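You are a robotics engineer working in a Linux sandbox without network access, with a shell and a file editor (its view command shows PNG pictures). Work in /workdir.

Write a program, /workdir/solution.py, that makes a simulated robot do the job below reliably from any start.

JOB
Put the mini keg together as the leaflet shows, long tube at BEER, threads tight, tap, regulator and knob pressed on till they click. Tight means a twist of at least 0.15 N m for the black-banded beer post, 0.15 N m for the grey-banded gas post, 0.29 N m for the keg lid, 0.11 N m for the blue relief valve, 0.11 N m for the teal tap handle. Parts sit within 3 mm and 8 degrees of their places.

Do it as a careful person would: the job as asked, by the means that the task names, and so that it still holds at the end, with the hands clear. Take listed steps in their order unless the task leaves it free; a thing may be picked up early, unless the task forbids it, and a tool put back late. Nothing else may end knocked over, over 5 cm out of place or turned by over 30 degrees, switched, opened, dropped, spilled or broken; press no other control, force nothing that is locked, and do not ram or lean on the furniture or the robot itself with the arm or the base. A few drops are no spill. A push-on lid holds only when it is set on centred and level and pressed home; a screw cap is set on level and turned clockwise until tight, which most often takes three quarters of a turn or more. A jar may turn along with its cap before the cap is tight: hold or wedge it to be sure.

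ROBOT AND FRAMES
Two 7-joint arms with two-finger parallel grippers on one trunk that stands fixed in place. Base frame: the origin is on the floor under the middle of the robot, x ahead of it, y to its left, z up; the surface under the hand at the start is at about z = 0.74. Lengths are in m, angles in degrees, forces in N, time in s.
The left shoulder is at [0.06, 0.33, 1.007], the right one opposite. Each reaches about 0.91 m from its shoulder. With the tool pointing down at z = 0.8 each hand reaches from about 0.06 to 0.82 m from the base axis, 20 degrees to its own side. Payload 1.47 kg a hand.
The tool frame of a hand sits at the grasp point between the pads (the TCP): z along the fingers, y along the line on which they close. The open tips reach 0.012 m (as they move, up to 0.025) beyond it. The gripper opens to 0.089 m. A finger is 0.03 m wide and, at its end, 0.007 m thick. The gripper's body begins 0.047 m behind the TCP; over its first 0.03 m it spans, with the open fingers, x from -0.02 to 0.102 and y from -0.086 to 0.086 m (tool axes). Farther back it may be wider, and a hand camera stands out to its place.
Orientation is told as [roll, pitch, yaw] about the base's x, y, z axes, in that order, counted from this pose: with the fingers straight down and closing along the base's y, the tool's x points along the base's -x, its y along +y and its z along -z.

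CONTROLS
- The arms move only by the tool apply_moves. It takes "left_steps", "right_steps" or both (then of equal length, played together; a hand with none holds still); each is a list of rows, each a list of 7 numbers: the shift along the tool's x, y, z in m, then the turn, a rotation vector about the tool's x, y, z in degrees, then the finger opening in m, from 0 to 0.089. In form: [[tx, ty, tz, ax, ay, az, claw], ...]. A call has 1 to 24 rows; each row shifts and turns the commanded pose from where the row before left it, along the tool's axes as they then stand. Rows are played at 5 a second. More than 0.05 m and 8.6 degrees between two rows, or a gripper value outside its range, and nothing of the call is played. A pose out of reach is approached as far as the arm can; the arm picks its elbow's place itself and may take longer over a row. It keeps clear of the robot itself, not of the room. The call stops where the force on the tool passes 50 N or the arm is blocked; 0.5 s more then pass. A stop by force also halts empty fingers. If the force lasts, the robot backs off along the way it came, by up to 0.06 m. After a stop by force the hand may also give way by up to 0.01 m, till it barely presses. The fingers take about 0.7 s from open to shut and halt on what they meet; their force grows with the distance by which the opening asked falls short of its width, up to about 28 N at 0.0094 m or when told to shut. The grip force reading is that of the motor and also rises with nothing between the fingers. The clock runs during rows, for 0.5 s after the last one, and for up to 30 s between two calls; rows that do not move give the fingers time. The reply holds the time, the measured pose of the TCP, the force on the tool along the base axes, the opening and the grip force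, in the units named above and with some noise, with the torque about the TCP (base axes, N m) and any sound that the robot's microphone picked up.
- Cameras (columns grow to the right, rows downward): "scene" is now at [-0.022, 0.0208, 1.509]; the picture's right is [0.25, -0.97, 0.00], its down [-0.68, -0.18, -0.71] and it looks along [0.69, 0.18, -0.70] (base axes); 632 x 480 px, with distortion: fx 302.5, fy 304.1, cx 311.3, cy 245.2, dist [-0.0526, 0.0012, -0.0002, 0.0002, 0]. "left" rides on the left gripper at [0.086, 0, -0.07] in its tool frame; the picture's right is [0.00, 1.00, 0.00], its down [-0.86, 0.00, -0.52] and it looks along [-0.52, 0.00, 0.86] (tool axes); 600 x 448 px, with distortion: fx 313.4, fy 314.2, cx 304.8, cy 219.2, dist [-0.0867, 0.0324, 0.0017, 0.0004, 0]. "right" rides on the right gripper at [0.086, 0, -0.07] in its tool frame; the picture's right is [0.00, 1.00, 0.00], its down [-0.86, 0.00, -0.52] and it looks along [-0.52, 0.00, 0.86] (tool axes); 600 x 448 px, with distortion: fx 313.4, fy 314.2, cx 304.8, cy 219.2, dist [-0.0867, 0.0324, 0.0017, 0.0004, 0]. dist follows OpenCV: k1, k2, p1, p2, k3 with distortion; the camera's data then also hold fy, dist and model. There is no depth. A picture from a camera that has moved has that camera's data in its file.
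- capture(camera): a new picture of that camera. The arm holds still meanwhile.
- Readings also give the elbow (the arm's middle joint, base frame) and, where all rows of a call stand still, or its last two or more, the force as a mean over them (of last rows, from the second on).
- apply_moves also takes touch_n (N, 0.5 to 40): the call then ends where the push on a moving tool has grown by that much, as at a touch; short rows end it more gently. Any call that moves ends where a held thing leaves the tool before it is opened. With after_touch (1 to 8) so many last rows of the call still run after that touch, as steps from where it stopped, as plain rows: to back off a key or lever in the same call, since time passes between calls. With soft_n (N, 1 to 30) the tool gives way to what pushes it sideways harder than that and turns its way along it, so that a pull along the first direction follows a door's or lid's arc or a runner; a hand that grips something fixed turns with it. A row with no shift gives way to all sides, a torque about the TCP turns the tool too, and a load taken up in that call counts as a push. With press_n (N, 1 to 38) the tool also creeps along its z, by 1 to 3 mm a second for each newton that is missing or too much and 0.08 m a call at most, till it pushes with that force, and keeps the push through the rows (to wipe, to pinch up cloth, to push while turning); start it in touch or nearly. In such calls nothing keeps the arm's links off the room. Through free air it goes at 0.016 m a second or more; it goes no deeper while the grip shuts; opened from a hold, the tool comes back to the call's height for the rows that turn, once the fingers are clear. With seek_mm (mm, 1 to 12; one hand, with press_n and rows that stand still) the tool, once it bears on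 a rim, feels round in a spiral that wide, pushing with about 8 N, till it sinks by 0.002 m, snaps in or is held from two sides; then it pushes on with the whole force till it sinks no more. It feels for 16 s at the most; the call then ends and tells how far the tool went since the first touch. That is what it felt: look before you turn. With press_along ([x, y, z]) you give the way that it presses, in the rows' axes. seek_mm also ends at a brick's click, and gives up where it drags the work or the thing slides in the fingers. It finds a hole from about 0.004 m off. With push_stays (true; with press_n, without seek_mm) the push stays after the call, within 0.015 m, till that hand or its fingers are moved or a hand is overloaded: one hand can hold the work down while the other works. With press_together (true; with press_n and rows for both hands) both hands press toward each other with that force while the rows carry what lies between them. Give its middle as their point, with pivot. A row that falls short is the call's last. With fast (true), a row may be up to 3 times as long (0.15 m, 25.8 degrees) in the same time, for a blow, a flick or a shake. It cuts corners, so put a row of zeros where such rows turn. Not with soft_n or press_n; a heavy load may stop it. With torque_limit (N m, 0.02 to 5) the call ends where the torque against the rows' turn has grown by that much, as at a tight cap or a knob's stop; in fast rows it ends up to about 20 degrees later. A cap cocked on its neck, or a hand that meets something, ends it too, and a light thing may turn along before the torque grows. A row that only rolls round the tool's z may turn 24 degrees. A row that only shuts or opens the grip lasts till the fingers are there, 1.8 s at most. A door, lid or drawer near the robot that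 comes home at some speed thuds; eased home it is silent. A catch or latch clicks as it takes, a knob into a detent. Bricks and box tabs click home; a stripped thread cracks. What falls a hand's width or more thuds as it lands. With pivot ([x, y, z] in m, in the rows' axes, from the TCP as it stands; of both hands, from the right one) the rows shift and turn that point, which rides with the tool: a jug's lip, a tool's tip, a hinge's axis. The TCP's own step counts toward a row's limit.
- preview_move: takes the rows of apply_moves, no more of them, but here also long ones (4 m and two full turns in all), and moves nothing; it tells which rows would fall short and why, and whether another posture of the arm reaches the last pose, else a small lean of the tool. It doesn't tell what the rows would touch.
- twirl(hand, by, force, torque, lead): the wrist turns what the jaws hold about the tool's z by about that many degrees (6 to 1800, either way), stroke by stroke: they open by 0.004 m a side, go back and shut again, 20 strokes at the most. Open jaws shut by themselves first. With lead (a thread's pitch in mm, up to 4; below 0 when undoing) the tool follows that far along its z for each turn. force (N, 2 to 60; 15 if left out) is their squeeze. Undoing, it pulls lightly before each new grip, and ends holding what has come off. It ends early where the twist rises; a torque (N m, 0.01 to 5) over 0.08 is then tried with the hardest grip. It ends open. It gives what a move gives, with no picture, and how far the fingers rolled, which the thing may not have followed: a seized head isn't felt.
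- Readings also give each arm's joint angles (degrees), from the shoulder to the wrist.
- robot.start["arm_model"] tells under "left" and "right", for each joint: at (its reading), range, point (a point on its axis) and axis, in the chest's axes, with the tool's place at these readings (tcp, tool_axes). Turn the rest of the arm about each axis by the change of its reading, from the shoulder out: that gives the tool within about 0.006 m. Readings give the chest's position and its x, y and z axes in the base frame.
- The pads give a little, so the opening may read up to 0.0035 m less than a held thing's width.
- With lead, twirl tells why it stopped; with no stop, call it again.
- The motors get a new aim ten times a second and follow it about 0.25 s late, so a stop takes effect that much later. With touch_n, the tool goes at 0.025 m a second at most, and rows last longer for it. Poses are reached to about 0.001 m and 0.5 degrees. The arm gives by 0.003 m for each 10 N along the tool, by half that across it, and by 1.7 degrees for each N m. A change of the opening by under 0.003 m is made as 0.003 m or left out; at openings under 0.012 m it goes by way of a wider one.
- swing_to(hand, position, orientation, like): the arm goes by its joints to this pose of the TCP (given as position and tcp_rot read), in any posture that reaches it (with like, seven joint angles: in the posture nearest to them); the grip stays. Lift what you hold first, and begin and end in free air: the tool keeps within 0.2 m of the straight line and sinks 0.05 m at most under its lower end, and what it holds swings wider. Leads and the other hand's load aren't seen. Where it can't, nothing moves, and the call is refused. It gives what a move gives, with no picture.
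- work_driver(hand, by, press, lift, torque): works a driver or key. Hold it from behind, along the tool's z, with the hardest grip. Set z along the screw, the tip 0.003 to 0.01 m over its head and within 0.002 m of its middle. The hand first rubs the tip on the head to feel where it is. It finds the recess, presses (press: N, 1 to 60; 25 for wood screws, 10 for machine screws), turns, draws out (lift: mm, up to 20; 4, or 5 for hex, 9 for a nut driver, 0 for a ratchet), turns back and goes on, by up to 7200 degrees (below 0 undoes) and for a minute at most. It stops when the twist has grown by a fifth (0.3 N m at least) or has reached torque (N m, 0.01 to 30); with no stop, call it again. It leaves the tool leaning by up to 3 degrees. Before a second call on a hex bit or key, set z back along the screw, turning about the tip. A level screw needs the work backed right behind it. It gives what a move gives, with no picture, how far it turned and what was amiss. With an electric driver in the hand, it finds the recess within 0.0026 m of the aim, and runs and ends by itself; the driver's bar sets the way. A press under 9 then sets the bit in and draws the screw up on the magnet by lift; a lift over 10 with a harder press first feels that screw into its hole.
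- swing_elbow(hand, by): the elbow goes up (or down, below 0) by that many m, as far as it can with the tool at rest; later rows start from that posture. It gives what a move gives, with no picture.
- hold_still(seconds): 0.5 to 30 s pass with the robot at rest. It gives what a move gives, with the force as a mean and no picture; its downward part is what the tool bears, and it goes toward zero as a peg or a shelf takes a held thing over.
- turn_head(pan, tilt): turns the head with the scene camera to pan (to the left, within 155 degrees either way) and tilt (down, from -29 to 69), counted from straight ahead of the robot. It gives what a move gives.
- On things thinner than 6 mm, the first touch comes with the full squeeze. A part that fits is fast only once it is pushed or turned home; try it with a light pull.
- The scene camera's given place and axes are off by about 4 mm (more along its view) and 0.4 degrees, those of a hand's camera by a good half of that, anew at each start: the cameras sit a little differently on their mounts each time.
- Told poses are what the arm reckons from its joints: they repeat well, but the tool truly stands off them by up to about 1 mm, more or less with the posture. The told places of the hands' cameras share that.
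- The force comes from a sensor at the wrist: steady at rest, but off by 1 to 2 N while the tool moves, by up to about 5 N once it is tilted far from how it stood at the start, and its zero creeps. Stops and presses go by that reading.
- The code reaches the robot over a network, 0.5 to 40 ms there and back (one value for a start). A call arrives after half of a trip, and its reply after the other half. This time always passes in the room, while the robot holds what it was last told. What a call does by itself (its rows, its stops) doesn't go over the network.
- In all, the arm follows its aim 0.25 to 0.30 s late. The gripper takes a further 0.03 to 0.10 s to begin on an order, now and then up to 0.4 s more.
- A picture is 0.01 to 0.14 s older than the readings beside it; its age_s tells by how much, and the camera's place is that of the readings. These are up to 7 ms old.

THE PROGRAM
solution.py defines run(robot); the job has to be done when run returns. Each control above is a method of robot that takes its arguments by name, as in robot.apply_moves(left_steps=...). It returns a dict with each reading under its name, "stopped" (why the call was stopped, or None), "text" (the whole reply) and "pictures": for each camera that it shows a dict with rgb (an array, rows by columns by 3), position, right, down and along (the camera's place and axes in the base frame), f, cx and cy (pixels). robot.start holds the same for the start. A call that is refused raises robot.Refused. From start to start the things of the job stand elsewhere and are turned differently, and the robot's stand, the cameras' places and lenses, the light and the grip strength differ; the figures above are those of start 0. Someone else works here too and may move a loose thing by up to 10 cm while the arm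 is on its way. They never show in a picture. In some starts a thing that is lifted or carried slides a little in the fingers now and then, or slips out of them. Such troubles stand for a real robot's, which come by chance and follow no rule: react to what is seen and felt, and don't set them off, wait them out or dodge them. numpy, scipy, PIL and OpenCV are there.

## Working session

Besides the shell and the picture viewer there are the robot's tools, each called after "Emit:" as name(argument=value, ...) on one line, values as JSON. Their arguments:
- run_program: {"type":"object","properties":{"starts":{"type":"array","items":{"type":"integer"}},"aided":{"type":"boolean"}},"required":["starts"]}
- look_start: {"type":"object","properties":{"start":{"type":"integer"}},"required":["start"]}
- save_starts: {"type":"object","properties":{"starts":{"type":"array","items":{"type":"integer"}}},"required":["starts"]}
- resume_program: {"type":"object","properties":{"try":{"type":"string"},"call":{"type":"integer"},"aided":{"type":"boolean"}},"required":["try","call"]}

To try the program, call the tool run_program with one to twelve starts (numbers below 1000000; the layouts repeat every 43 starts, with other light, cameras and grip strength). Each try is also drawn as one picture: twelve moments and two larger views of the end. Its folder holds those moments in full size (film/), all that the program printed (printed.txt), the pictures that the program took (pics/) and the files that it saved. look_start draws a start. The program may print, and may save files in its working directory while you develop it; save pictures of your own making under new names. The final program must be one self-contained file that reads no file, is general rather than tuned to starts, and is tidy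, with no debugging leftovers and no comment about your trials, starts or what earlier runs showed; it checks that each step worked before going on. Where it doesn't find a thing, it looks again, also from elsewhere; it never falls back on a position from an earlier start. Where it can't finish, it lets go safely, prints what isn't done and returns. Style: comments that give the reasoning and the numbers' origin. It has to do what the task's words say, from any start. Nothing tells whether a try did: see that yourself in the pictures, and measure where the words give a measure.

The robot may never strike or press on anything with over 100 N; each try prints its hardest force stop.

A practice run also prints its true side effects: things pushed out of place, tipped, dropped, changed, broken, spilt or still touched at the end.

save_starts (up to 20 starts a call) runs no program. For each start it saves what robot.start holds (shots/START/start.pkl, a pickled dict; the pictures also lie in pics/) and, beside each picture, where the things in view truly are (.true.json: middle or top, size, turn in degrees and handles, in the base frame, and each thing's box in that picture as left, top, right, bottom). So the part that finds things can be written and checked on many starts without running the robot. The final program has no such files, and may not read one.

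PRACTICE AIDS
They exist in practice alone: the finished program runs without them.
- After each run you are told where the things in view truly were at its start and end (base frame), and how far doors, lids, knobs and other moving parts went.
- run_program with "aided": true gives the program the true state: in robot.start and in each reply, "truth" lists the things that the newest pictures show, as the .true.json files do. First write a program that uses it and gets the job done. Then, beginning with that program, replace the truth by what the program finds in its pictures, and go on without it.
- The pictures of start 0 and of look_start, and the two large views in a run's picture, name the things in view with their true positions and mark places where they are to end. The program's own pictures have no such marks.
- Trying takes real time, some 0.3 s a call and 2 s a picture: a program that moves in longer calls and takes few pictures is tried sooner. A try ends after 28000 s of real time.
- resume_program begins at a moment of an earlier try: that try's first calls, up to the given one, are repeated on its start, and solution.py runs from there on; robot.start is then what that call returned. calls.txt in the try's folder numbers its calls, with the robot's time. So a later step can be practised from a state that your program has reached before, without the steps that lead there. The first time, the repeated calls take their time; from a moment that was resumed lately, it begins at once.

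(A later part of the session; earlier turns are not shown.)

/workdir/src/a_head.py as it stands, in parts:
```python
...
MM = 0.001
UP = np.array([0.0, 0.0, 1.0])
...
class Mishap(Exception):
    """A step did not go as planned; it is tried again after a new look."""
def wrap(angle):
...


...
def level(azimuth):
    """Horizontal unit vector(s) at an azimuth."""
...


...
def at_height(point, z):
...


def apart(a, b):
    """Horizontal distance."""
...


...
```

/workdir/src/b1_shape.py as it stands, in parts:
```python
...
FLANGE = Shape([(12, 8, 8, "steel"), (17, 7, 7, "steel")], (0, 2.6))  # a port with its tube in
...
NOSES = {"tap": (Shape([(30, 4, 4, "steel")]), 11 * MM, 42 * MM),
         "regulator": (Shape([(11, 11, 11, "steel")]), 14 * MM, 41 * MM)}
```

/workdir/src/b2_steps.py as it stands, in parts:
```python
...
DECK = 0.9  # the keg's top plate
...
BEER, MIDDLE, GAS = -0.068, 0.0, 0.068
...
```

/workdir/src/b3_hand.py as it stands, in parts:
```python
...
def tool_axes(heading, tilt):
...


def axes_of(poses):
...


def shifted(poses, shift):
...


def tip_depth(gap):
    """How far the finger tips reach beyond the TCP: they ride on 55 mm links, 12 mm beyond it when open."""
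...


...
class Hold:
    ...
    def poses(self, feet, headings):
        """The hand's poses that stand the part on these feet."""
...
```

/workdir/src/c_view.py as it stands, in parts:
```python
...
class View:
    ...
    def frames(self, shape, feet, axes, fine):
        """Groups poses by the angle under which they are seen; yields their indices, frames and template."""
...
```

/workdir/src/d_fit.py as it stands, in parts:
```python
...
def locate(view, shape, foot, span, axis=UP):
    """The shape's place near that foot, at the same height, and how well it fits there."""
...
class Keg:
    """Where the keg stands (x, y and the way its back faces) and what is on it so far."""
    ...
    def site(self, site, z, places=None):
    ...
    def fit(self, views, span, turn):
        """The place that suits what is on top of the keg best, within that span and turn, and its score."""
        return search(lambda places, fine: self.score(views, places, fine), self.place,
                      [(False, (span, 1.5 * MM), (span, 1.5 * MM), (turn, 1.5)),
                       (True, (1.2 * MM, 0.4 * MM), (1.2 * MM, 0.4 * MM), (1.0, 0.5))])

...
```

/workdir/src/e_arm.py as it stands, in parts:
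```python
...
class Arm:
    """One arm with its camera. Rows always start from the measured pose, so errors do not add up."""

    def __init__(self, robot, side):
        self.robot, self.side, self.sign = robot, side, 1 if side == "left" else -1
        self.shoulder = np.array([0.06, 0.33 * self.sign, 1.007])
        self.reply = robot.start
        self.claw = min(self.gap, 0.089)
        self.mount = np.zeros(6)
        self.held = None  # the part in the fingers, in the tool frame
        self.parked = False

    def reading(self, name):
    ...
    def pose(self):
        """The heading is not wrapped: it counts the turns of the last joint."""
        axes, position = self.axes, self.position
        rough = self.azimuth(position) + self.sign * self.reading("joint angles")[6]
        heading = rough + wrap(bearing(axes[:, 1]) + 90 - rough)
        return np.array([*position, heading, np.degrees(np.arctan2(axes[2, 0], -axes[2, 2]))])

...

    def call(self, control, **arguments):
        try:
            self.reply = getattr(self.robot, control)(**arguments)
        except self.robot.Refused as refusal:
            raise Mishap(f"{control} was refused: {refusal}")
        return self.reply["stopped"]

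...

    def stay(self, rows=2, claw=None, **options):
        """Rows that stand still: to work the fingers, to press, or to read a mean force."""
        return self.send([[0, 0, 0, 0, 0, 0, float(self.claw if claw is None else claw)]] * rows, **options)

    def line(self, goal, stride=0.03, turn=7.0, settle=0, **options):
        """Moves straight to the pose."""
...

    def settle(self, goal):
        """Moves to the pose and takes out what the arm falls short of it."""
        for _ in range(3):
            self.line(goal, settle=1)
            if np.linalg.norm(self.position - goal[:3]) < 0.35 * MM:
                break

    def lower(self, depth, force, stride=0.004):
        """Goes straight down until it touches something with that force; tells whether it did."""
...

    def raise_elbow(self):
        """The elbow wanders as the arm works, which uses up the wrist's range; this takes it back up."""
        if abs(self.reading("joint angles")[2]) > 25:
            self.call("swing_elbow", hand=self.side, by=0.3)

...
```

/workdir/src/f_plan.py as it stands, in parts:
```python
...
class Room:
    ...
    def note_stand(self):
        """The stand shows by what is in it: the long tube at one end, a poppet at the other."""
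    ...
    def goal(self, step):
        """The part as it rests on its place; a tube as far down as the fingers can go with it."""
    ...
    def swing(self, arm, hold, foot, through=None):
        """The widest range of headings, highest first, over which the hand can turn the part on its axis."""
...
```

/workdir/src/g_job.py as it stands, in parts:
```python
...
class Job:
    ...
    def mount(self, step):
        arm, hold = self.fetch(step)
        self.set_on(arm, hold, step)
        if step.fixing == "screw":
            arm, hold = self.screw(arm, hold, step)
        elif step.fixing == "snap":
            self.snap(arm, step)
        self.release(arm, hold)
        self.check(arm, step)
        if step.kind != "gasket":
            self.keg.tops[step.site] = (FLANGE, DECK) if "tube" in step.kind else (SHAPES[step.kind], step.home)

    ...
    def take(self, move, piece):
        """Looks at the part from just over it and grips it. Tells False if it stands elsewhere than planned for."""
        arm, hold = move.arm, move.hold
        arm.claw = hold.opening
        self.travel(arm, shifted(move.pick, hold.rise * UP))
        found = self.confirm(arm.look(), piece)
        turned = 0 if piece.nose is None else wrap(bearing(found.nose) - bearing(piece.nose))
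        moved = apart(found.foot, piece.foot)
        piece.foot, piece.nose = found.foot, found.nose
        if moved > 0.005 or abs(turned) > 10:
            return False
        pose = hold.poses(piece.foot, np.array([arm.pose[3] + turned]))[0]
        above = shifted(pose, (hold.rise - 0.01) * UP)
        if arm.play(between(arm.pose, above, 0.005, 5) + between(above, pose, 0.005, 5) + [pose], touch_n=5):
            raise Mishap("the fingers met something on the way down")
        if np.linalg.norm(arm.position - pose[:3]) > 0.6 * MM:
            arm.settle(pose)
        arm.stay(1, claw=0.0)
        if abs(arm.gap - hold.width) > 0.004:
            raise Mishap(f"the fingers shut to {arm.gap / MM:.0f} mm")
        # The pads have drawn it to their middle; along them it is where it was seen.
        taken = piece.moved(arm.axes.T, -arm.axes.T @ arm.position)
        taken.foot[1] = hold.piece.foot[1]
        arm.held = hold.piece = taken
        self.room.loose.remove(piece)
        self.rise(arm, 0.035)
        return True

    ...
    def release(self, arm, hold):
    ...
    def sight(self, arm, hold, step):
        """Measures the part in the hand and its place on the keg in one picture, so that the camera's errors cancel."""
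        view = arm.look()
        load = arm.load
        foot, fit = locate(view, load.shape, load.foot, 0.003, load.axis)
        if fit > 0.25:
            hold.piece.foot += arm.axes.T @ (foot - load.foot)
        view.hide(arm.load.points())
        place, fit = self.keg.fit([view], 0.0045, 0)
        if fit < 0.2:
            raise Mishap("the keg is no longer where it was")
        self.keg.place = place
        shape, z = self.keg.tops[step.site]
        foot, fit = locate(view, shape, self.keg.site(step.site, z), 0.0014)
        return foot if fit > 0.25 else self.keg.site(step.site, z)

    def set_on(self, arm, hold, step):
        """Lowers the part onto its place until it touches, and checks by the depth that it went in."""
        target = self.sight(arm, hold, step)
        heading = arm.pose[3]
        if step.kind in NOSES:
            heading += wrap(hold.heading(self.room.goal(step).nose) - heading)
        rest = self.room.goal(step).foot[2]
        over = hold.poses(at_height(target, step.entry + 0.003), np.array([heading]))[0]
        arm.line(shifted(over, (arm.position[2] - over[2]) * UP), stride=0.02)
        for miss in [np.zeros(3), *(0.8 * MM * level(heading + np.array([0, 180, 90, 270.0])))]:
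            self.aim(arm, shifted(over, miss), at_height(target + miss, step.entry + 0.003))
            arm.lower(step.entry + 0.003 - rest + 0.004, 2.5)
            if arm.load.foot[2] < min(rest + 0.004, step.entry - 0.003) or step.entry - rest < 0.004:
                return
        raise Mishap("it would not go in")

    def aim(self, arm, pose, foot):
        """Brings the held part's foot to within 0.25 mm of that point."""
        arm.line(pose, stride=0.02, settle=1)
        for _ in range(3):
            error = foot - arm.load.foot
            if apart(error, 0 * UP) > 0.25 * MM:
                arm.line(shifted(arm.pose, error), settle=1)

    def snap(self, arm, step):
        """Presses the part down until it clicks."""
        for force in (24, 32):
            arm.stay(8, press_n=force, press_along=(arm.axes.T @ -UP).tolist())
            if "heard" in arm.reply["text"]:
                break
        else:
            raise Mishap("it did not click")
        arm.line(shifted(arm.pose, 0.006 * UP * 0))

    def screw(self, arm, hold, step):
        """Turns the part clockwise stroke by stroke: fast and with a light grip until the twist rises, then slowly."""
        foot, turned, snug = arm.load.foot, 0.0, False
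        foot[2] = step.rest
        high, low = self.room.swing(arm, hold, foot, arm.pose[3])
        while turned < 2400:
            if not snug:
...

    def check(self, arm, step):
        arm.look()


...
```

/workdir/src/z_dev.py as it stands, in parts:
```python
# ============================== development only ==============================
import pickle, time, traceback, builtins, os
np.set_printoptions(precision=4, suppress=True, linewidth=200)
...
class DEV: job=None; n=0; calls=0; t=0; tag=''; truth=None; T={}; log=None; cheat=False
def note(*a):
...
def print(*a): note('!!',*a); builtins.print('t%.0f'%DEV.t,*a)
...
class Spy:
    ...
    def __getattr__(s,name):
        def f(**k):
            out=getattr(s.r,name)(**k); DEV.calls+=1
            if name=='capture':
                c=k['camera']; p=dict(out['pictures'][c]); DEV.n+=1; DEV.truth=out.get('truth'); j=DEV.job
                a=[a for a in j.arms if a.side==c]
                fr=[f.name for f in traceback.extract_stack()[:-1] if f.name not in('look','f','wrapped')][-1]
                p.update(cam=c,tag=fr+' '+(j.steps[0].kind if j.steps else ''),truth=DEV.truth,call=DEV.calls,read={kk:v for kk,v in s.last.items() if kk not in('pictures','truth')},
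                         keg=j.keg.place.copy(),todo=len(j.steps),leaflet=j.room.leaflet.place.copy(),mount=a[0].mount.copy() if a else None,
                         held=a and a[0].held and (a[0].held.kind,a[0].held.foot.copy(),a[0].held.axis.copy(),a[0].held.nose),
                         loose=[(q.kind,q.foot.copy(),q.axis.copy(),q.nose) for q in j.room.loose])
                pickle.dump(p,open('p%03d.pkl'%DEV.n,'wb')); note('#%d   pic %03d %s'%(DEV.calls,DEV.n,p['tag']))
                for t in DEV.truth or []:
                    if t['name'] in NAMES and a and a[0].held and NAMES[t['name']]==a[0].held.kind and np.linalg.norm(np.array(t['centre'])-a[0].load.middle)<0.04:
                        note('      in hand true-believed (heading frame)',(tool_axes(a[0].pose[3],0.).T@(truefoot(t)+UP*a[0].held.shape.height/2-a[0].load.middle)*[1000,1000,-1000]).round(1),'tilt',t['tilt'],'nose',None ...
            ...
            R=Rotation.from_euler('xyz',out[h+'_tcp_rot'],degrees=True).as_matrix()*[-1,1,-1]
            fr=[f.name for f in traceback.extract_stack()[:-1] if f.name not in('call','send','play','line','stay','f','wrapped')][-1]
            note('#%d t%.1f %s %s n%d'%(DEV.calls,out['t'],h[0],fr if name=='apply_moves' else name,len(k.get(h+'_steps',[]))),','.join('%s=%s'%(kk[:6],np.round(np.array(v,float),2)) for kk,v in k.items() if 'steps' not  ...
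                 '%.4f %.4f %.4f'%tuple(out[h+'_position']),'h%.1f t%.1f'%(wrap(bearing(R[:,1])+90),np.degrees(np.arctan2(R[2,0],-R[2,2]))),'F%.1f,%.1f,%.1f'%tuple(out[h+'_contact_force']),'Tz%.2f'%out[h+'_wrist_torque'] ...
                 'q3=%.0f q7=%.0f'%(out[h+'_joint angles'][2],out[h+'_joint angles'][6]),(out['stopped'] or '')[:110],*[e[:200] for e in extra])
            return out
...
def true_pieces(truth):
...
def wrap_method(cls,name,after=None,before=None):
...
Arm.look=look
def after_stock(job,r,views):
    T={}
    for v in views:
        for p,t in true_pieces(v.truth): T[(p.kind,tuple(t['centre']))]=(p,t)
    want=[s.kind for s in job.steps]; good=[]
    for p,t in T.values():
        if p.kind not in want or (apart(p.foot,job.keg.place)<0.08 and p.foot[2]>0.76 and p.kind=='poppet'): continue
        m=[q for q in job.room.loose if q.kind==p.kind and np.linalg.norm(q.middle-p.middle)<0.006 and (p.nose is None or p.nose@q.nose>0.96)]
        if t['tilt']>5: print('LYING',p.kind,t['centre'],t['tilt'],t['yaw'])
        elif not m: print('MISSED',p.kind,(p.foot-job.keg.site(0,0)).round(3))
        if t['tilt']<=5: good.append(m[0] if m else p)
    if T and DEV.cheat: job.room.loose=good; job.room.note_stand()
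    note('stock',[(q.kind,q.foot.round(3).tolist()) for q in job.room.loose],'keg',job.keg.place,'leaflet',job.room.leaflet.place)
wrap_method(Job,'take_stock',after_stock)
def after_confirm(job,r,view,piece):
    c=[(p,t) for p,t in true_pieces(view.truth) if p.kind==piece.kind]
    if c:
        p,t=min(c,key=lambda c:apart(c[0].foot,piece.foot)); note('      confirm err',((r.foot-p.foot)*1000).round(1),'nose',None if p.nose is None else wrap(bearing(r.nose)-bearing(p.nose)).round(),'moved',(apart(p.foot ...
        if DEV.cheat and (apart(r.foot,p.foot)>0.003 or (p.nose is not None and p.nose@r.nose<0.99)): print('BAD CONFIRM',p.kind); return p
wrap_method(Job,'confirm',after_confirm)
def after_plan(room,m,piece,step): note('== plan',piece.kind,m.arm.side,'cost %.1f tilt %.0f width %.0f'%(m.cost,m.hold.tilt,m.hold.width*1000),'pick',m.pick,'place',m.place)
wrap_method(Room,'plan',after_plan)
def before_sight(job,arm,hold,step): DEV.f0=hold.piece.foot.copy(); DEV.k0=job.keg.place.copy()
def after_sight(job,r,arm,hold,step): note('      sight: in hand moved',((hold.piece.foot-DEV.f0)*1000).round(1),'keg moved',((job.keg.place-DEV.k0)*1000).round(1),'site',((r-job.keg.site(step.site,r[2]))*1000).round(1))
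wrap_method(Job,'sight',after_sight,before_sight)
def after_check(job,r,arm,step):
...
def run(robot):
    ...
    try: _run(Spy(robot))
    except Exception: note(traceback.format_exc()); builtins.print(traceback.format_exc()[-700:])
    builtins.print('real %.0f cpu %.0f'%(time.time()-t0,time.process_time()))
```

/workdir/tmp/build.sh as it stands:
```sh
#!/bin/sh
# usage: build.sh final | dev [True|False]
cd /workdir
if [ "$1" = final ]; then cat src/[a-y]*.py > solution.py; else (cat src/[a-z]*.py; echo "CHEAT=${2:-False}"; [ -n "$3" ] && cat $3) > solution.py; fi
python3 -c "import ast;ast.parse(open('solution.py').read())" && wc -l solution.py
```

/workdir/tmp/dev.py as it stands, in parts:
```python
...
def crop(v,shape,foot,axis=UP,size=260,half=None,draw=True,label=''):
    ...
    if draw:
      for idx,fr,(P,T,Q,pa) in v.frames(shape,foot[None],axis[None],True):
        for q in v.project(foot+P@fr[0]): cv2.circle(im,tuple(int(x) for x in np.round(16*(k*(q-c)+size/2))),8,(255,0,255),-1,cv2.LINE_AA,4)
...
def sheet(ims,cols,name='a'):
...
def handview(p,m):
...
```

```bash
cd /workdir; python3 - <<'E'
import re
def sub(f,a,b,cnt=1):
    s=open(f).read(); assert a in s,(f,a); open(f,'w').write(s.replace(a,b,cnt))
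f='src/e_arm.py'
sub(f,'''    """One arm with its camera. Rows always start from the measured pose, so errors do not add up."""''','''    """One arm with its camera.""" ''' .rstrip())
sub(f,'''        self.reply = robot.start
''','''        self.reply = robot.start
        self.aim = self.position, self.axes  # the commanded pose, which the rows build on
''')
sub(f,'''        """The heading is not wrapped: it counts the turns of the last joint."""
        axes, position = self.axes, self.position
''','''        """The commanded pose. Its heading is not wrapped: it counts the turns of the last joint."""
        position, axes = self.aim
''')
s=open(f).read()
a=s.index('    def call(self'); b=s.index('    def stay(self')
s=s[:a]+'''    def call(self, control, aim=None, **arguments):
        """The arm rests up to 0.5 mm off its aim, so the aim is reckoned from the rows and only drawn a
        third of the way to the reading. After a stop, or far off, the robot has put it where the tool is."""
        try:
            self.reply = getattr(self.robot, control)(**arguments)
        except self.robot.Refused as refusal:
            raise Mishap(f"{control} was refused: {refusal}")
        self.aim, stopped = (self.position, self.axes), self.reply["stopped"]
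        if aim and not stopped:
            shift, turn = self.position - aim[0], Rotation.from_matrix(aim[1].T @ self.axes).as_rotvec()
            if np.linalg.norm(shift) < 0.002 and np.linalg.norm(turn) < 0.025:
                self.aim = aim[0] + shift / 3, aim[1] @ Rotation.from_rotvec(turn / 3).as_matrix()
        if self.held and "left the tool" in (stopped or ""):
            raise Mishap(f"the {self.held.kind} slipped out")
        return stopped

    def play(self, poses, claws=None, **options):
        """Goes through the poses; returns why it was stopped, or None."""
        return self.send([(pose[:3], axes_of(pose)) for pose in poses], claws, **options)

    def send(self, frames, claws=None, **options):
        self.parked = False
        claws = np.broadcast_to(self.claw if claws is None else claws, len(frames)).clip(0, 0.089)
        for first in range(0, len(frames), 24):
            rows, (position, axes) = [], self.aim
            for (there, turned), self.claw in zip(frames[first:first + 24], claws[first:]):
                turn = Rotation.from_matrix(axes.T @ turned).as_rotvec(degrees=True)
                rows.append(np.round([*axes.T @ (there - position), *turn, self.claw], 6).tolist())
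                position, axes = there, turned
            stopped = self.call("apply_moves", (position, axes), **{f"{self.side}_steps": rows}, **options)
            if stopped:
                return stopped
        return None

'''+s[b:]
open(f,'w').write(s)
sub(f,'''        return self.send([[0, 0, 0, 0, 0, 0, float(self.claw if claw is None else claw)]] * rows, **options)''','''        return self.send([self.aim] * rows, claw, **options)''')
s=open(f).read()
a=s.index('    def settle(self'); b=s.index('    def raise_elbow(self')
s=s[:a]+'''    def lower(self, depth, force, stride=0.002):
        """Goes straight down until it touches something with that force; tells whether it did."""
        return self.line(shifted(self.pose, -depth * UP), stride, touch_n=force) is not None

    def press(self, force):
        """Presses straight down and lets up again; the arm gives by 0.3 mm a newton. Tells whether something clicked."""
        self.stay(8, press_n=force, press_along=(self.axes.T @ -UP).tolist())
        clicked = "heard" in self.reply["text"]
        load = self.axes.T @ self.reading("contact_force")
        self.aim = self.position - self.axes @ (load * [0.15, 0.15, 0.3]) * MM, self.axes
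        self.send([(self.position, self.axes)] * 2)
        return clicked

    def twist(self, point):
        """The torque on the hand about the upright through that point, read at rest."""
        self.stay(3)
        return (self.reading("wrist_torque") + np.cross(self.position - point, self.reading("contact_force")))[2]

'''+s[b:]
s=s.replace('abs(self.reading("joint angles")[2]) > 25','abs(self.reading("joint angles")[2]) > 40')
open(f,'w').write(s)

f='src/g_job.py'
sub(f,'''        if np.linalg.norm(arm.position - pose[:3]) > 0.6 * MM:
            arm.settle(pose)
''','')
s=open(f).read()
a=s.index('    def set_on(self'); b=s.index('    def check(self')
s=s[:a]+'''    def set_on(self, arm, hold, step):
        """Lowers the part onto its place until it touches, and checks by the depth that it went in."""
        target = self.sight(arm, hold, step)
        heading = arm.pose[3]
        if step.kind in NOSES:
            heading += wrap(hold.heading(self.room.goal(step).nose) - heading)
        rest = self.room.goal(step).foot[2]
        over = hold.poses(at_height(target, step.entry + 0.004), np.array([heading]))[0]
        arm.line(shifted(over, (arm.pose[2] - over[2]) * UP), stride=0.02)
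        for miss in [np.zeros(3), *(MM * level(heading + np.array([0, 180, 90, 270.0])))]:
            arm.line(shifted(over, miss), stride=0.01, settle=1)
            if not arm.lower(min(0.012, step.entry + 0.007 - rest), 2.5) and arm.load.foot[2] > rest:
                # Once it is in, it may rub on the way down.
                arm.lower(arm.load.foot[2] - rest + (0.003 if step.fixing else 0), 6, 0.004 if "tube" in step.kind else 0.002)
            if arm.load.foot[2] < rest + 0.003:
                return
            arm.line(shifted(arm.pose, (over[2] - arm.pose[2]) * UP), stride=0.01)
        raise Mishap("it would not go in")

    def snap(self, arm, hold, step):
        """Presses the part down until it clicks; if it slides in the pads, with the finger tips on its top."""
        if arm.press(26):
            return
        self.release(arm, hold)
        top = self.keg.site(step.site, step.rest + hold.piece.shape.height + 0.004)
        heading, tilt = arm.pose[3:]
        corner = np.array([-0.015 * np.clip(tilt / 5, -1, 1), 0, tip_depth(0)])
        arm.stay(1, claw=0.0)
        arm.line(np.array([*top - tool_axes(heading, tilt) @ corner, heading, tilt]), stride=0.01)
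        if not (arm.lower(0.009, 2.5) and arm.press(28)):
            raise Mishap("it did not click")

    def screw(self, arm, hold, step):
        """Turns the part clockwise stroke by stroke: fast and with a light grip until the twist rises, then slowly."""
        foot, turned, snug = arm.load.foot, 0.0, False
        high, low = self.room.swing(arm, hold, foot, arm.pose[3])
        light = arm.gap - 0.004
        arm.stay(1, claw=light)
        arm.held = None
        while turned < 2400:
            if snug:
                slack = arm.twist(foot)
                arm.stay(1, claw=0.0)
                _, done = self.stroke(arm, hold, step, foot, max(low, arm.pose[3] - 50), 2.0, 1.3 * step.twist)
                if arm.twist(foot) - slack > 1.15 * step.twist:
                    return arm, hold
                snug = False
            else:
                arm.stay(1, claw=light)
                snug, done = self.stroke(arm, hold, step, foot, low, 23.5 if abs(hold.tilt) < 2 else 8, 0.07)
            turned += done
            arm.stay(1, claw=hold.width + 0.01)
            back = 60 * np.floor((high - arm.pose[3]) / 60)
            if snug and arm.pose[3] > low + 50:
                continue
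            if back < 60:
                raise Mishap("there is no room to turn it")
            headings = arm.pose[3] + np.linspace(0, 60 if snug else back, 1 + int(np.ceil((60 if snug else back) / 20)))
            arm.play(hold.poses(foot, np.append(headings[1:], [headings[-1]] * 2)), fast=True)
        raise Mishap("it does not get tight")

    def stroke(self, arm, hold, step, foot, low, stride, limit):
        """Turns down to that heading, following the thread. Tells whether the twist stopped it, and how far it went."""
        start = arm.pose[3]
        headings = np.linspace(start, low, 1 + max(1, int(np.ceil((start - low) / stride))))[1:]
        feet = foot - np.outer(np.minimum((start - headings) / 360 * step.pitch, foot[2] - step.home), UP)
        stopped = arm.play(hold.poses(feet, headings), torque_limit=limit, fast=stride > 8.5)
        done = start - arm.pose[3]
        foot[2] = max(step.home, foot[2] - done / 360 * step.pitch)
        return stopped is not None, done

'''+s[b:]
s=s.replace('self.snap(arm, step)','self.snap(arm, hold, step)')
open(f,'w').write(s)

f='src/z_dev.py'
s=open(f).read()
a=s.index('def after_stock'); b=s.index('def after_confirm')
s=s[:a]+'''def after_stock(job,r,views):
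    T={}
    for v in views:
        for p,t in true_pieces(v.truth): T[(p.kind,tuple(t['centre']))]=(p,t)
    want=[s.kind for s in job.steps]; good=[]
    for p,t in T.values():
        if p.kind not in want or (apart(p.foot,job.keg.place)<0.08 and p.foot[2]>0.76): continue
        m=[q for q in job.room.loose if q.kind==p.kind and np.linalg.norm(q.middle-p.middle)<0.006 and (p.nose is None or p.nose@q.nose>0.96)]
        if t['tilt']>5: print('LYING',p.kind,t['centre'],t['tilt'],t['yaw'])
        elif not m and not DEV.cheat: print('MISSED',p.kind,(p.foot-job.keg.site(0,0)).round(3))
        if t['tilt']<=5: good.append(m[0] if m else p)
    if T and DEV.cheat: job.room.loose=good; job.room.note_stand()
    note('stock',[(q.kind,q.foot.round(3).tolist()) for q in job.room.loose],'keg',job.keg.place,'leaflet',job.room.leaflet.place)
_stock=Job.take_stock
def take_stock(job,views):
    if not DEV.cheat: _stock(job,views)
    else: job.room.loose=[]
    after_stock(job,None,views)
Job.take_stock=take_stock
def before_survey(job):
    DEV.surveys=getattr(DEV,'surveys',0)+1
    if DEV.surveys>DEV.most: raise RuntimeError('dev stop')
DEV.most=2
wrap_method(Job,'survey',None,before_survey)
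'''+s[b:]
s=s.replace("not in('call','send','play','line','stay','f','wrapped')","not in('call','send','play','line','stay','f','wrapped')")
s=s.replace("(out['stopped'] or '')[:110]","re.sub(r' \\(\\w+ hand\\)|stopped in |the force on the tool changed by as much as was asked|; the commanded.*','',out['stopped'] or '')[:110]").replace('import pickle,','import re, pickle,')
open(f,'w').write(s)
E
tmp/build.sh dev True
```

```text
1390 solution.py
```

Emit:
run_program(starts=[14], aided=true)

```text
start 14: the program ran to its end; ended at 196 s after 140 calls; force stops 0; side effects: none; picture: runs/021_start14/film.png
truly, at the start (base frame, m): long dip tube middle [0.587, 0.328, 0.82], turned -83.0 degrees; poppet middle [0.598, 0.232, 0.772], turned -83.0 degrees; short dip tube middle [0.692, 0.116, 0.759], turned -83.0 degrees; poppet middle [0.604, 0.185, 0.772], turned -83.0 degrees; lid gasket middle [0.341, 0.116, 0.743], turned -62.0 degrees; black-banded beer post middle [0.717, 0.289, 0.76], turned -95.0 degrees; black beer tap middle [0.637, -0.17, 0.772], turned 125.0 degrees; grey-banded gas post middle [0.479, 0.225, 0.76], turned -138.0 degrees; grey gas regulator middle [0.671, -0.253, 0.772], turned -4.0 degrees; keg lid middle [0.588, -0.285, 0.749], turned -3.0 degrees; blue relief valve middle [0.401, -0.086, 0.75], turned 3.0 degrees; teal tap handle middle [0.521, -0.216, 0.767], turned -141.0 degrees; yellow pressure knob middle [0.411, -0.217, 0.747], turned 26.0 degrees; valve rest middle [0.52, -0.27, 0.745], turned -90.0 degrees; mini keg middle [0.55, 0.0, 0.843], turned -90.0 degrees; worn washer middle [0.41, -0.5, 0.744], turned -90.0 degrees
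truly, at the end (base frame, m): long dip tube middle [0.55, -0.067, 0.844], turned -84.0 degrees; poppet middle [0.549, -0.067, 0.921], turned -72.0 degrees; short dip tube middle [0.55, 0.068, 0.897], turned -76.0 degrees; poppet middle [0.593, -0.072, 0.906], turned -39.0 degrees; lid gasket middle [0.341, 0.116, 0.743], turned -62.0 degrees; black-banded beer post middle [0.717, 0.289, 0.76], turned -95.0 degrees; black beer tap middle [0.637, -0.17, 0.772], turned 125.0 degrees; grey-banded gas post middle [0.479, 0.225, 0.76], turned -138.0 degrees; grey gas regulator middle [0.671, -0.253, 0.772], turned -4.0 degrees; keg lid middle [0.588, -0.285, 0.749], turned -3.0 degrees; blue relief valve middle [0.401, -0.086, 0.75], turned 3.0 degrees; teal tap handle middle [0.521, -0.216, 0.767], turned -141.0 degrees; yellow pressure knob middle [0.411, -0.217, 0.747], turned 26.0 degrees; mini keg middle [0.55, 0.0, 0.843], turned -90.0 degrees; valve rest middle [0.52, -0.27, 0.745], turned -90.0 degrees; leaflet middle [0.861, 0.025, 0.973], turned -92.0 degrees
t140 poppet: it would not go in
t193 poppet: it would not go in
xception, another exception occurred:

Traceback (most recent call last):
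  File "solution.py", line 1387, in run
    try: _run(Spy(robot))
         ~~~~^^^^^^^^^^^^
  File "solution.py", line 1279, in run
    job.run()
    ~~~~~~~^^
  File "solution.py", line 984, in run
    self.do(self.steps[0])
    ~~~~~~~^^^^^^^^^^^^^^^
  File "solution.py", line 996, in do
    self.survey()
    ~~~~~~~~~~~^^
  File "solution.py", line 1329, in wrapped
    if before: before(self,*a)
               ~~~~~~^^^^^^^^^
  File "solution.py", line 1361, in before_survey
    if DEV.surveys>DEV.most: raise RuntimeError('dev stop')
                             ^^^^^^^^^^^^^^^^^^^^^^^^^^^^^^
RuntimeError: dev stop

real 260 cpu 12
```

```bash
cd /workdir; cat > tmp/lg.sh <<'E'
#!/bin/sh
# lg.sh RUN from-regex count
grep -A${3:-40} -m1 -E "$2" /workdir/runs/$1*/log.txt | sed -e 's/ q3=.* q7=-*[0-9]*//' -e 's/t[0-9]*\.[0-9] \([lr]\) /\1 /' | cut -c1-${4:-200}
E
chmod +x tmp/lg.sh; tmp/lg.sh 021 '== plan long' 75 | grep -v ' fly \| rise ' ; python3 tmp/sel.py 021 'sight|check|take' 4 0.65
```

```text
== plan long tube left cost 2.1 tilt 10 width 14 pick [  0.5869   0.3281   0.9122 322.5     10.    ] place [  0.5504  -0.0664   0.9402 322.5     10.    ]
#39   pic 016 take long tube
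      confirm err [0.  1.4 0. ] nose None moved 0.0
#40 l take n9 touch_=5.0 0.5867 0.3290 0.9120 h-37.4 t9.9 F0.2,-0.2,-0.2 Tz-0.01 g28.1/0 
#41 l take n1  0.5867 0.3290 0.9120 h-37.4 t9.9 F0.2,-0.2,0.0 Tz-0.01 g14.4/24 
#44   pic 017 sight long tube
      in hand true-believed (heading frame) [1.4 0.7 0.4] tilt 0 nose None
      sight: in hand moved [ 0.4 -0.2  0.1] keg moved [ 0.4 -0.4  0. ] site [-0.1  0.1  0. ]
#45 l set_on n2  0.5504 -0.0664 1.0908 h-37.8 t10.0 F0.3,-0.1,-0.5 Tz-0.02 g14.4/24 
#46 l set_on n3  0.5492 -0.0658 1.0802 h-37.8 t10.0 F0.1,-0.2,-0.1 Tz-0.02 g14.4/24 
#47 l lower n7 touch_=2.5 0.5499 -0.0670 1.0681 h-37.8 t10.0 F0.5,-0.3,-0.3 Tz-0.01 g14.4/24 
#48 l lower n24 touch_=6.0 0.5490 -0.0665 0.9749 h-37.8 t10.0 F0.0,-0.5,-0.2 Tz-0.01 g14.4/24 
#49 l lower n9 touch_=6.0 0.5492 -0.0660 0.9398 h-37.4 t9.9 F0.5,-0.4,-0.7 Tz-0.01 g14.4/24 
#50 l release n1  0.5491 -0.0662 0.9409 h-37.4 t9.9 F0.1,-0.3,-0.2 Tz-0.01 g24.4/0 
#52   pic 018 check long tube
      CHECK long tube [-1.  -0.1  0. ] tilt 0 yaw -84.0
== plan short tube left cost 1.9 tilt 10 width 14 pick [  0.6919   0.1161   0.7982 300.      10.    ] place [  0.5507   0.0693   0.9402 307.5     10.    ]
#54   pic 019 take short tube
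      confirm err [0.7 2.1 0. ] nose None moved 0.0
#55 l take n9 touch_=5.0 0.6922 0.1177 0.7977 h-60.1 t10.2 F0.2,-0.1,0.0 Tz-0.02 g28.3/0 
#56 l take n1  0.6922 0.1177 0.7976 h-60.1 t10.2 F0.1,-0.1,-0.1 Tz-0.02 g13.2/24 
#59   pic 020 sight short tube
      in hand true-believed (heading frame) [1.1 0.8 0.3] tilt 1 nose None
      sight: in hand moved [-0.2 -0.  -0. ] keg moved [   -0.8     0.4 -1000. ] site [-0.3  0.1  0. ]
#60 l set_on n1  0.5519 0.0684 0.9875 h-52.6 t10.2 F0.0,-0.3,-0.1 Tz-0.01 g13.2/24 
#61 l set_on n3  0.5516 0.0695 0.9737 h-52.6 t10.2 F0.3,-0.2,-0.3 Tz-0.02 g13.2/24 
#62 l lower n7 touch_=2.5 0.5510 0.0694 0.9671 h-52.6 t10.2 F-0.3,-0.2,-0.3 Tz-0.01 g13.2/24 row 6: 
#63 l set_on n1  0.5511 0.0697 0.9741 h-52.6 t10.2 F0.0,-0.2,-0.4 Tz-0.01 g13.2/24 
#64 l set_on n2  0.5521 0.0682 0.9746 h-52.6 t10.2 F0.2,-0.1,-0.2 Tz-0.02 g13.2/24 
#65 l lower n7 touch_=2.5 0.5519 0.0679 0.9690 h-52.2 t9.8 F0.0,0.1,0.0 Tz-0.02 g13.2/24 row 5: 
#66 l set_on n1  0.5519 0.0678 0.9738 h-52.2 t9.9 F0.1,-0.2,-0.2 Tz-0.02 g13.2/24 
#67 l set_on n2  0.5509 0.0699 0.9738 h-52.6 t10.2 F0.1,-0.4,0.0 Tz-0.02 g13.2/24 
#68 l lower n7 touch_=2.5 0.5505 0.0701 0.9614 h-52.6 t10.2 F0.2,-0.1,-0.2 Tz-0.02 g13.2/24 
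#69 l lower n6 touch_=6.0 0.5504 0.0694 0.9399 h-52.7 t10.4 F-2.0,-0.7,0.2 Tz-0.02 g13.2/24 
#70 l release n1  0.5509 0.0699 0.9402 h-52.7 t10.4 F0.1,0.0,0.0 Tz-0.02 g23.6/0 
#72   pic 021 check short tube
      CHECK short tube [-1.2 -1.5  0. ] tilt 0 yaw -76.0
== plan poppet left cost 4.0 tilt 0 width 12 pick [  0.598    0.232    0.7949 315.       0.    ] place [  0.549   -0.0665   0.9439 315.       0.    ]
#74   pic 022 take poppet
      confirm err [0.  2.8 0. ] nose None moved 0.0
#75 l take n10 touch_=5.0 0.5981 0.2341 0.7945 h-45.0 t-0.0 F0.0,0.1,-0.1 Tz-0.01 g26.8/0 
#76 l take n1  0.5981 0.2341 0.7944 h-45.0 t-0.0 F0.1,0.0,-0.1 Tz-0.01 g12.0/24 
#79   pic 023 sight poppet
      in hand true-believed (heading frame) [ 1.5  1.  -0.2] tilt 0 nose None
      sight: in hand moved [0. 0. 0.] keg moved [   1.2    0.  1000. ] site [0.6 0.  0. ]
#80 l set_on n1  0.5512 -0.0668 0.9736 h-45.0 t0.2 F0.3,-0.4,0.2 Tz-0.01 g12.0/24 
#81 l set_on n3  0.5521 -0.0669 0.9550 h-45.0 t-0.0 F0.1,-0.3,-0.2 Tz0.00 g12.0/24 
#82 l lower n7 touch_=2.5 0.5522 -0.0669 0.9514 h-45.0 t-0.1 F-0.1,0.0,0.4 Tz0.00 g12.0/24 row 4: 
#83 l set_on n1  0.5524 -0.0668 0.9556 h-45.0 t-0.1 F0.3,0.0,-0.2 Tz0.00 g12.0/24 
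#84 l set_on n2  0.5534 -0.0667 0.9553 h-45.0 t-0.1 F0.0,-0.3,0.1 Tz-0.01 g12.0/24 
#85 l lower n7 touch_=2.5 0.5533 -0.0669 0.9514 h-45.0 t-0.1 F0.1,-0.1,0.5 Tz0.00 g12.0/24 row 4: 
#86 l set_on n1  0.5532 -0.0669 0.9555 h-45.0 t0.3 F0.1,-0.2,-0.3 Tz-0.01 g12.0/24 
#87 l set_on n2  0.5513 -0.0670 0.9556 h-45.0 t0.3 F0.1,0.0,-0.2 Tz0.00 g12.0/24 
#88 l lower n7 touch_=2.5 0.5515 -0.0664 0.9506 h-45.0 t0.3 F-0.4,0.2,0.6 Tz0.00 g12.0/24 row 6: 
#89 l set_on n1  0.5515 -0.0667 0.9556 h-45.0 t-0.1 F0.1,0.0,-0.2 Tz0.00 g12.0/23 
#90 l set_on n2  0.5526 -0.0665 0.9555 h-45.0 t-0.1 F0.1,-0.1,-0.2 Tz0.00 g12.0/24 
#91 l lower n7 touch_=2.5 0.5529 -0.0656 0.9515 h-45.0 t-0.1 F-0.1,0.0,0.3 Tz0.00 g12.0/24 row 4: 
#92 l set_on n1  0.5526 -0.0654 0.9558 h-45.0 t-0.1 F0.1,0.0,0.0 Tz0.00 g12.0/23 
#93 l set_on n2  0.5517 -0.0677 0.9557 h-45.0 t-0.1 F0.1,0.1,0.0 Tz0.00 g12.0/24 
#94 l lower n7 touch_=2.5 0.5519 -0.0681 0.9509 h-45.0 t-0.1 F-0.4,0.1,0.2 Tz0.00 g12.0/24 row 5: 
#95 l set_on n1  0.5517 -0.0683 0.9559 h-45.0 t-0.0 F-0.1,-0.1,0.2 Tz0.00 g12.0/24 
!! poppet: it would not go in
#96 l let_go n1  0.5518 -0.0684 0.9554 h-45.0 t-0.0 F0.1,-0.3,0.0 Tz0.00 g24.0/0 
```

View /workdir/tmp/a.png

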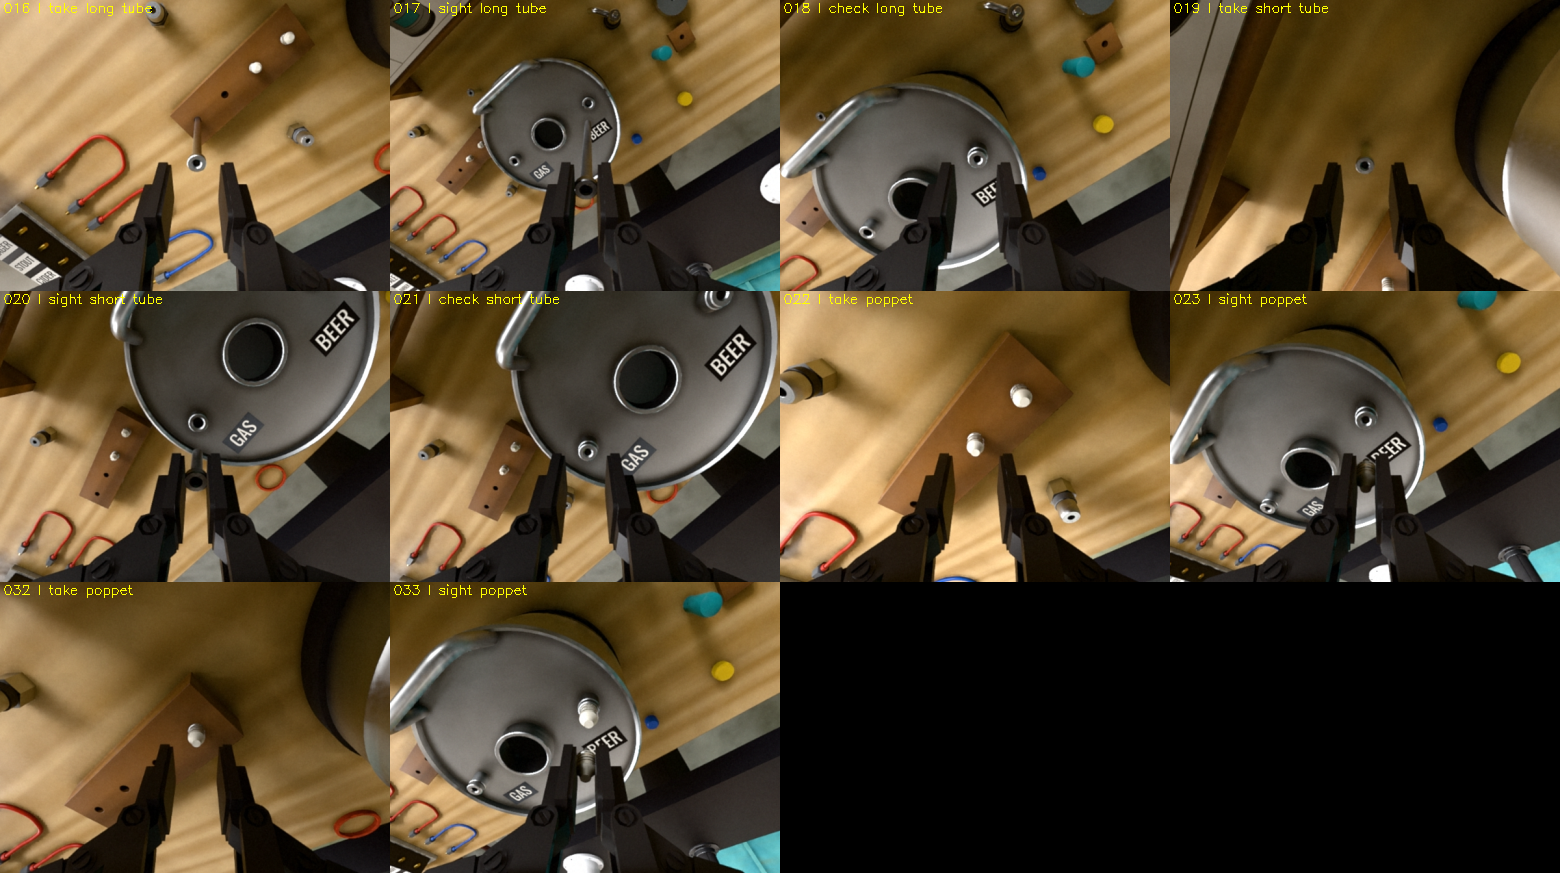

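```bash
cd /workdir; sed -i 's/(P,T,Q,pa) in v.frames/(P,T,*_) in v.frames/' tmp/dev.py; cat > tmp/t21.py <<'E'
exec(open('/workdir/tmp/dev.py').read())
ps=[p for p in load('021*','find_keg|sight|check') if p['cam']=='left']
m=ps[-1]['mount']; print('mount',m*1000, 'keg',ps[3]['keg'])
ims=[]
for p in ps:
    v=handview(p,m); k=Keg(); k.place=np.array([0.55,0.0,0])
    no=int(p['no'])
    if no>=18: k.tops[BEER]=(FLANGE,DECK)
    if no>=21: k.tops[GAS]=(FLANGE,DECK)
    out=[]
    for s,(sh,z) in k.tops.items():
        f,fit=locate(v,sh,k.site(s,z),0.005); out.append('%s %.2f'%(((f-k.site(s,z))[:2]*1000).round(1),fit))
        if no in(17,20,21,23): ims.append(crop(v,sh,f,label=p['no'],size=300))
    print(p['no'],p['tag'],(v.position-k.site(0,0.9)).round(3),*out)
sheet(ims,6)
E
python3 tmp/t21.py
```

```text
mount [ 0.5571  0.7976  0.5183 -4.6944  3.3178  0.5493] keg [0.5505 0.0015 0.0657]
005 find_keg long tube [-0.046 -0.046  0.212] [0.5 1.5] 0.66 [0.9 1.7] 0.65 [0.3 1.3] 0.62
006 find_keg long tube [-0.004  0.004  0.181] [0.4 1.6] 0.64 [0.6 1.3] 0.69 [0.5 1.7] 0.66
007 find_keg long tube [0.028 0.062 0.212] [1.  1.7] 0.60 [0.8 1.7] 0.66 [0.3 1.4] 0.71
017 sight long tube [ 0.039 -0.097  0.274] [0.8 1.2] 0.60 [1.  1.5] 0.68 [0.8 0.9] 0.63
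018 check long tube [ 0.056 -0.109  0.159] [1.9 1.7] 0.45 [1.1 1.7] 0.55 [1.1 1. ] 0.39
020 sight short tube [0.033 0.028 0.172] [-5.   6.3] 0.00 [0.3 0.8] 0.67 [0.9 1.6] 0.57
021 check short tube [0.043 0.014 0.159] [-0.1  0.9] 0.38 [0.1 1. ] 0.64 [1.4 1.9] 0.47
023 sight poppet [ 0.046 -0.114  0.144] [2.  1.5] 0.46 [1.4 1.5] 0.66 [1.4 1.2] 0.36
033 sight poppet [ 0.055 -0.107  0.144] [2.  1.4] 0.36 [1.2 1.2] 0.62 [1.4 1.1] 0.36
```

View /workdir/tmp/a.png

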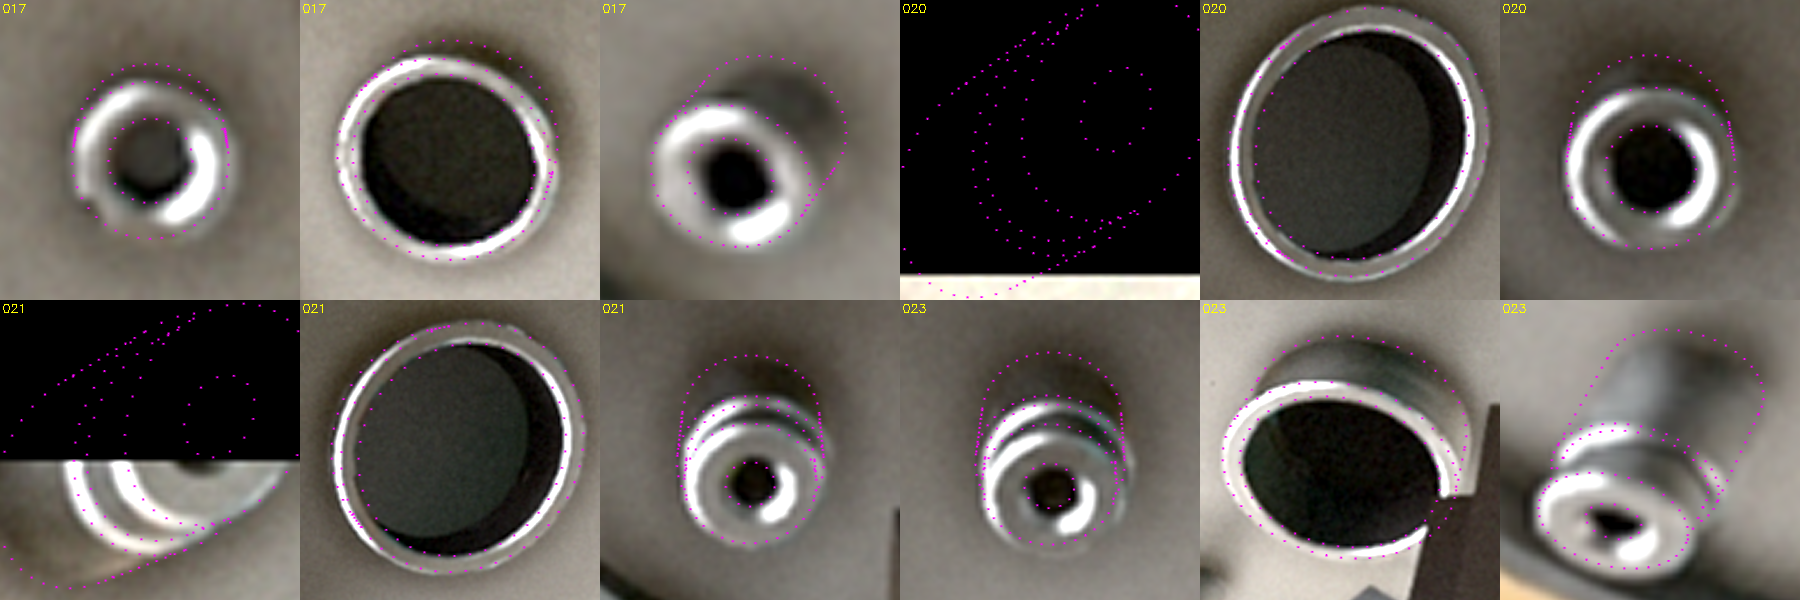

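```bash
cd /workdir; cat > tmp/ed.py <<'E'
def sub(f,a,b,cnt=1):
    f='/workdir/src/'+f; s=open(f).read(); assert a in s,(f,a); open(f,'w').write(s.replace(a,b,cnt))
def cut(f,a,b,new):
    """replace from the start of a up to the start of b"""
    f='/workdir/src/'+f; s=open(f).read(); i=s.index(a); j=s.index(b,i+1) if b else len(s); open(f,'w').write(s[:i]+new+s[j:])
E
python3 - <<'E'
exec(open('/workdir/tmp/ed.py').read())
sub('d_fit.py','(1.2 * MM, 0.4 * MM), (1.0, 0.5))])','(1.2 * MM, 0.4 * MM), (min(turn, 1), 0.5))])')
cut('e_arm.py','    def press(self','    def twist(self','''    def press(self, force, **options):
        """Presses straight down and lets up again; the arm gives by 0.3 mm a newton. Tells whether something clicked."""
        self.stay(1 if options else 8, press_n=force, press_along=(self.axes.T @ -UP).tolist(), **options)
        clicked = "heard" in self.reply["text"]
        load = self.axes.T @ self.reading("contact_force")
        self.aim = self.position - self.axes @ (load * [0.15, 0.15, 0.3]) * MM, self.axes
        self.send([(self.position, self.axes)] * 2)
        return clicked

''')
cut('g_job.py','        for miss in [np.zeros(3)','    def snap(self','''        for miss in [np.zeros(3), *(1.5 * MM * level(heading + np.arange(0, 360, 60.0)))]:
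            arm.line(shifted(over, miss), stride=0.01, settle=1)
            if not arm.lower(min(0.012, step.entry + 0.007 - rest), 2.5):
                # Once it is in, it may rub on the way down.
                arm.lower(arm.load.foot[2] - rest + (0.003 if step.fixing else 0), 6, 0.004 if "tube" in step.kind else 0.002)
            if arm.load.foot[2] > rest + 0.003 and step.kind != "long tube":
                arm.press(8, seek_mm=4)
            if arm.load.foot[2] < rest + 0.003:
                return
            arm.line(shifted(arm.pose, (over[2] - arm.pose[2]) * UP), stride=0.01)
        raise Mishap("it would not go in")

''')
sub('g_job.py','''        return foot if fit > 0.25 else self.keg.site(step.site, z)''','''        return (foot + self.keg.site(step.site, z)) / 2 if fit > 0.25 else self.keg.site(step.site, z)''')
sub('z_dev.py',"DEV.most=2","DEV.most=1")
sub('z_dev.py',"builtins.print(traceback.format_exc()[-700:])","builtins.print(traceback.format_exc()[-400:] if 'dev stop' not in traceback.format_exc() else 'dev stop')")
sub('z_dev.py',"def before_sight(job","""def before_set(job,r,arm,hold,step): note('      SET aim err',((DEV.target-arm.load.foot)*1000).round(1)[:2],'heading frame',(tool_axes(arm.pose[3],0.).T@(DEV.target-arm.load.foot)*1000).round(1)[:2],'foot z %.4f'%arm.load.foot[2])
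wrap_method(Job,'set_on',before_set)
def before_sight(job""")
sub('z_dev.py',"def after_sight(job,r,arm,hold,step): note(","def after_sight(job,r,arm,hold,step): DEV.target=r; note(")
E
tmp/build.sh dev True
```

```text
1394 solution.py
```

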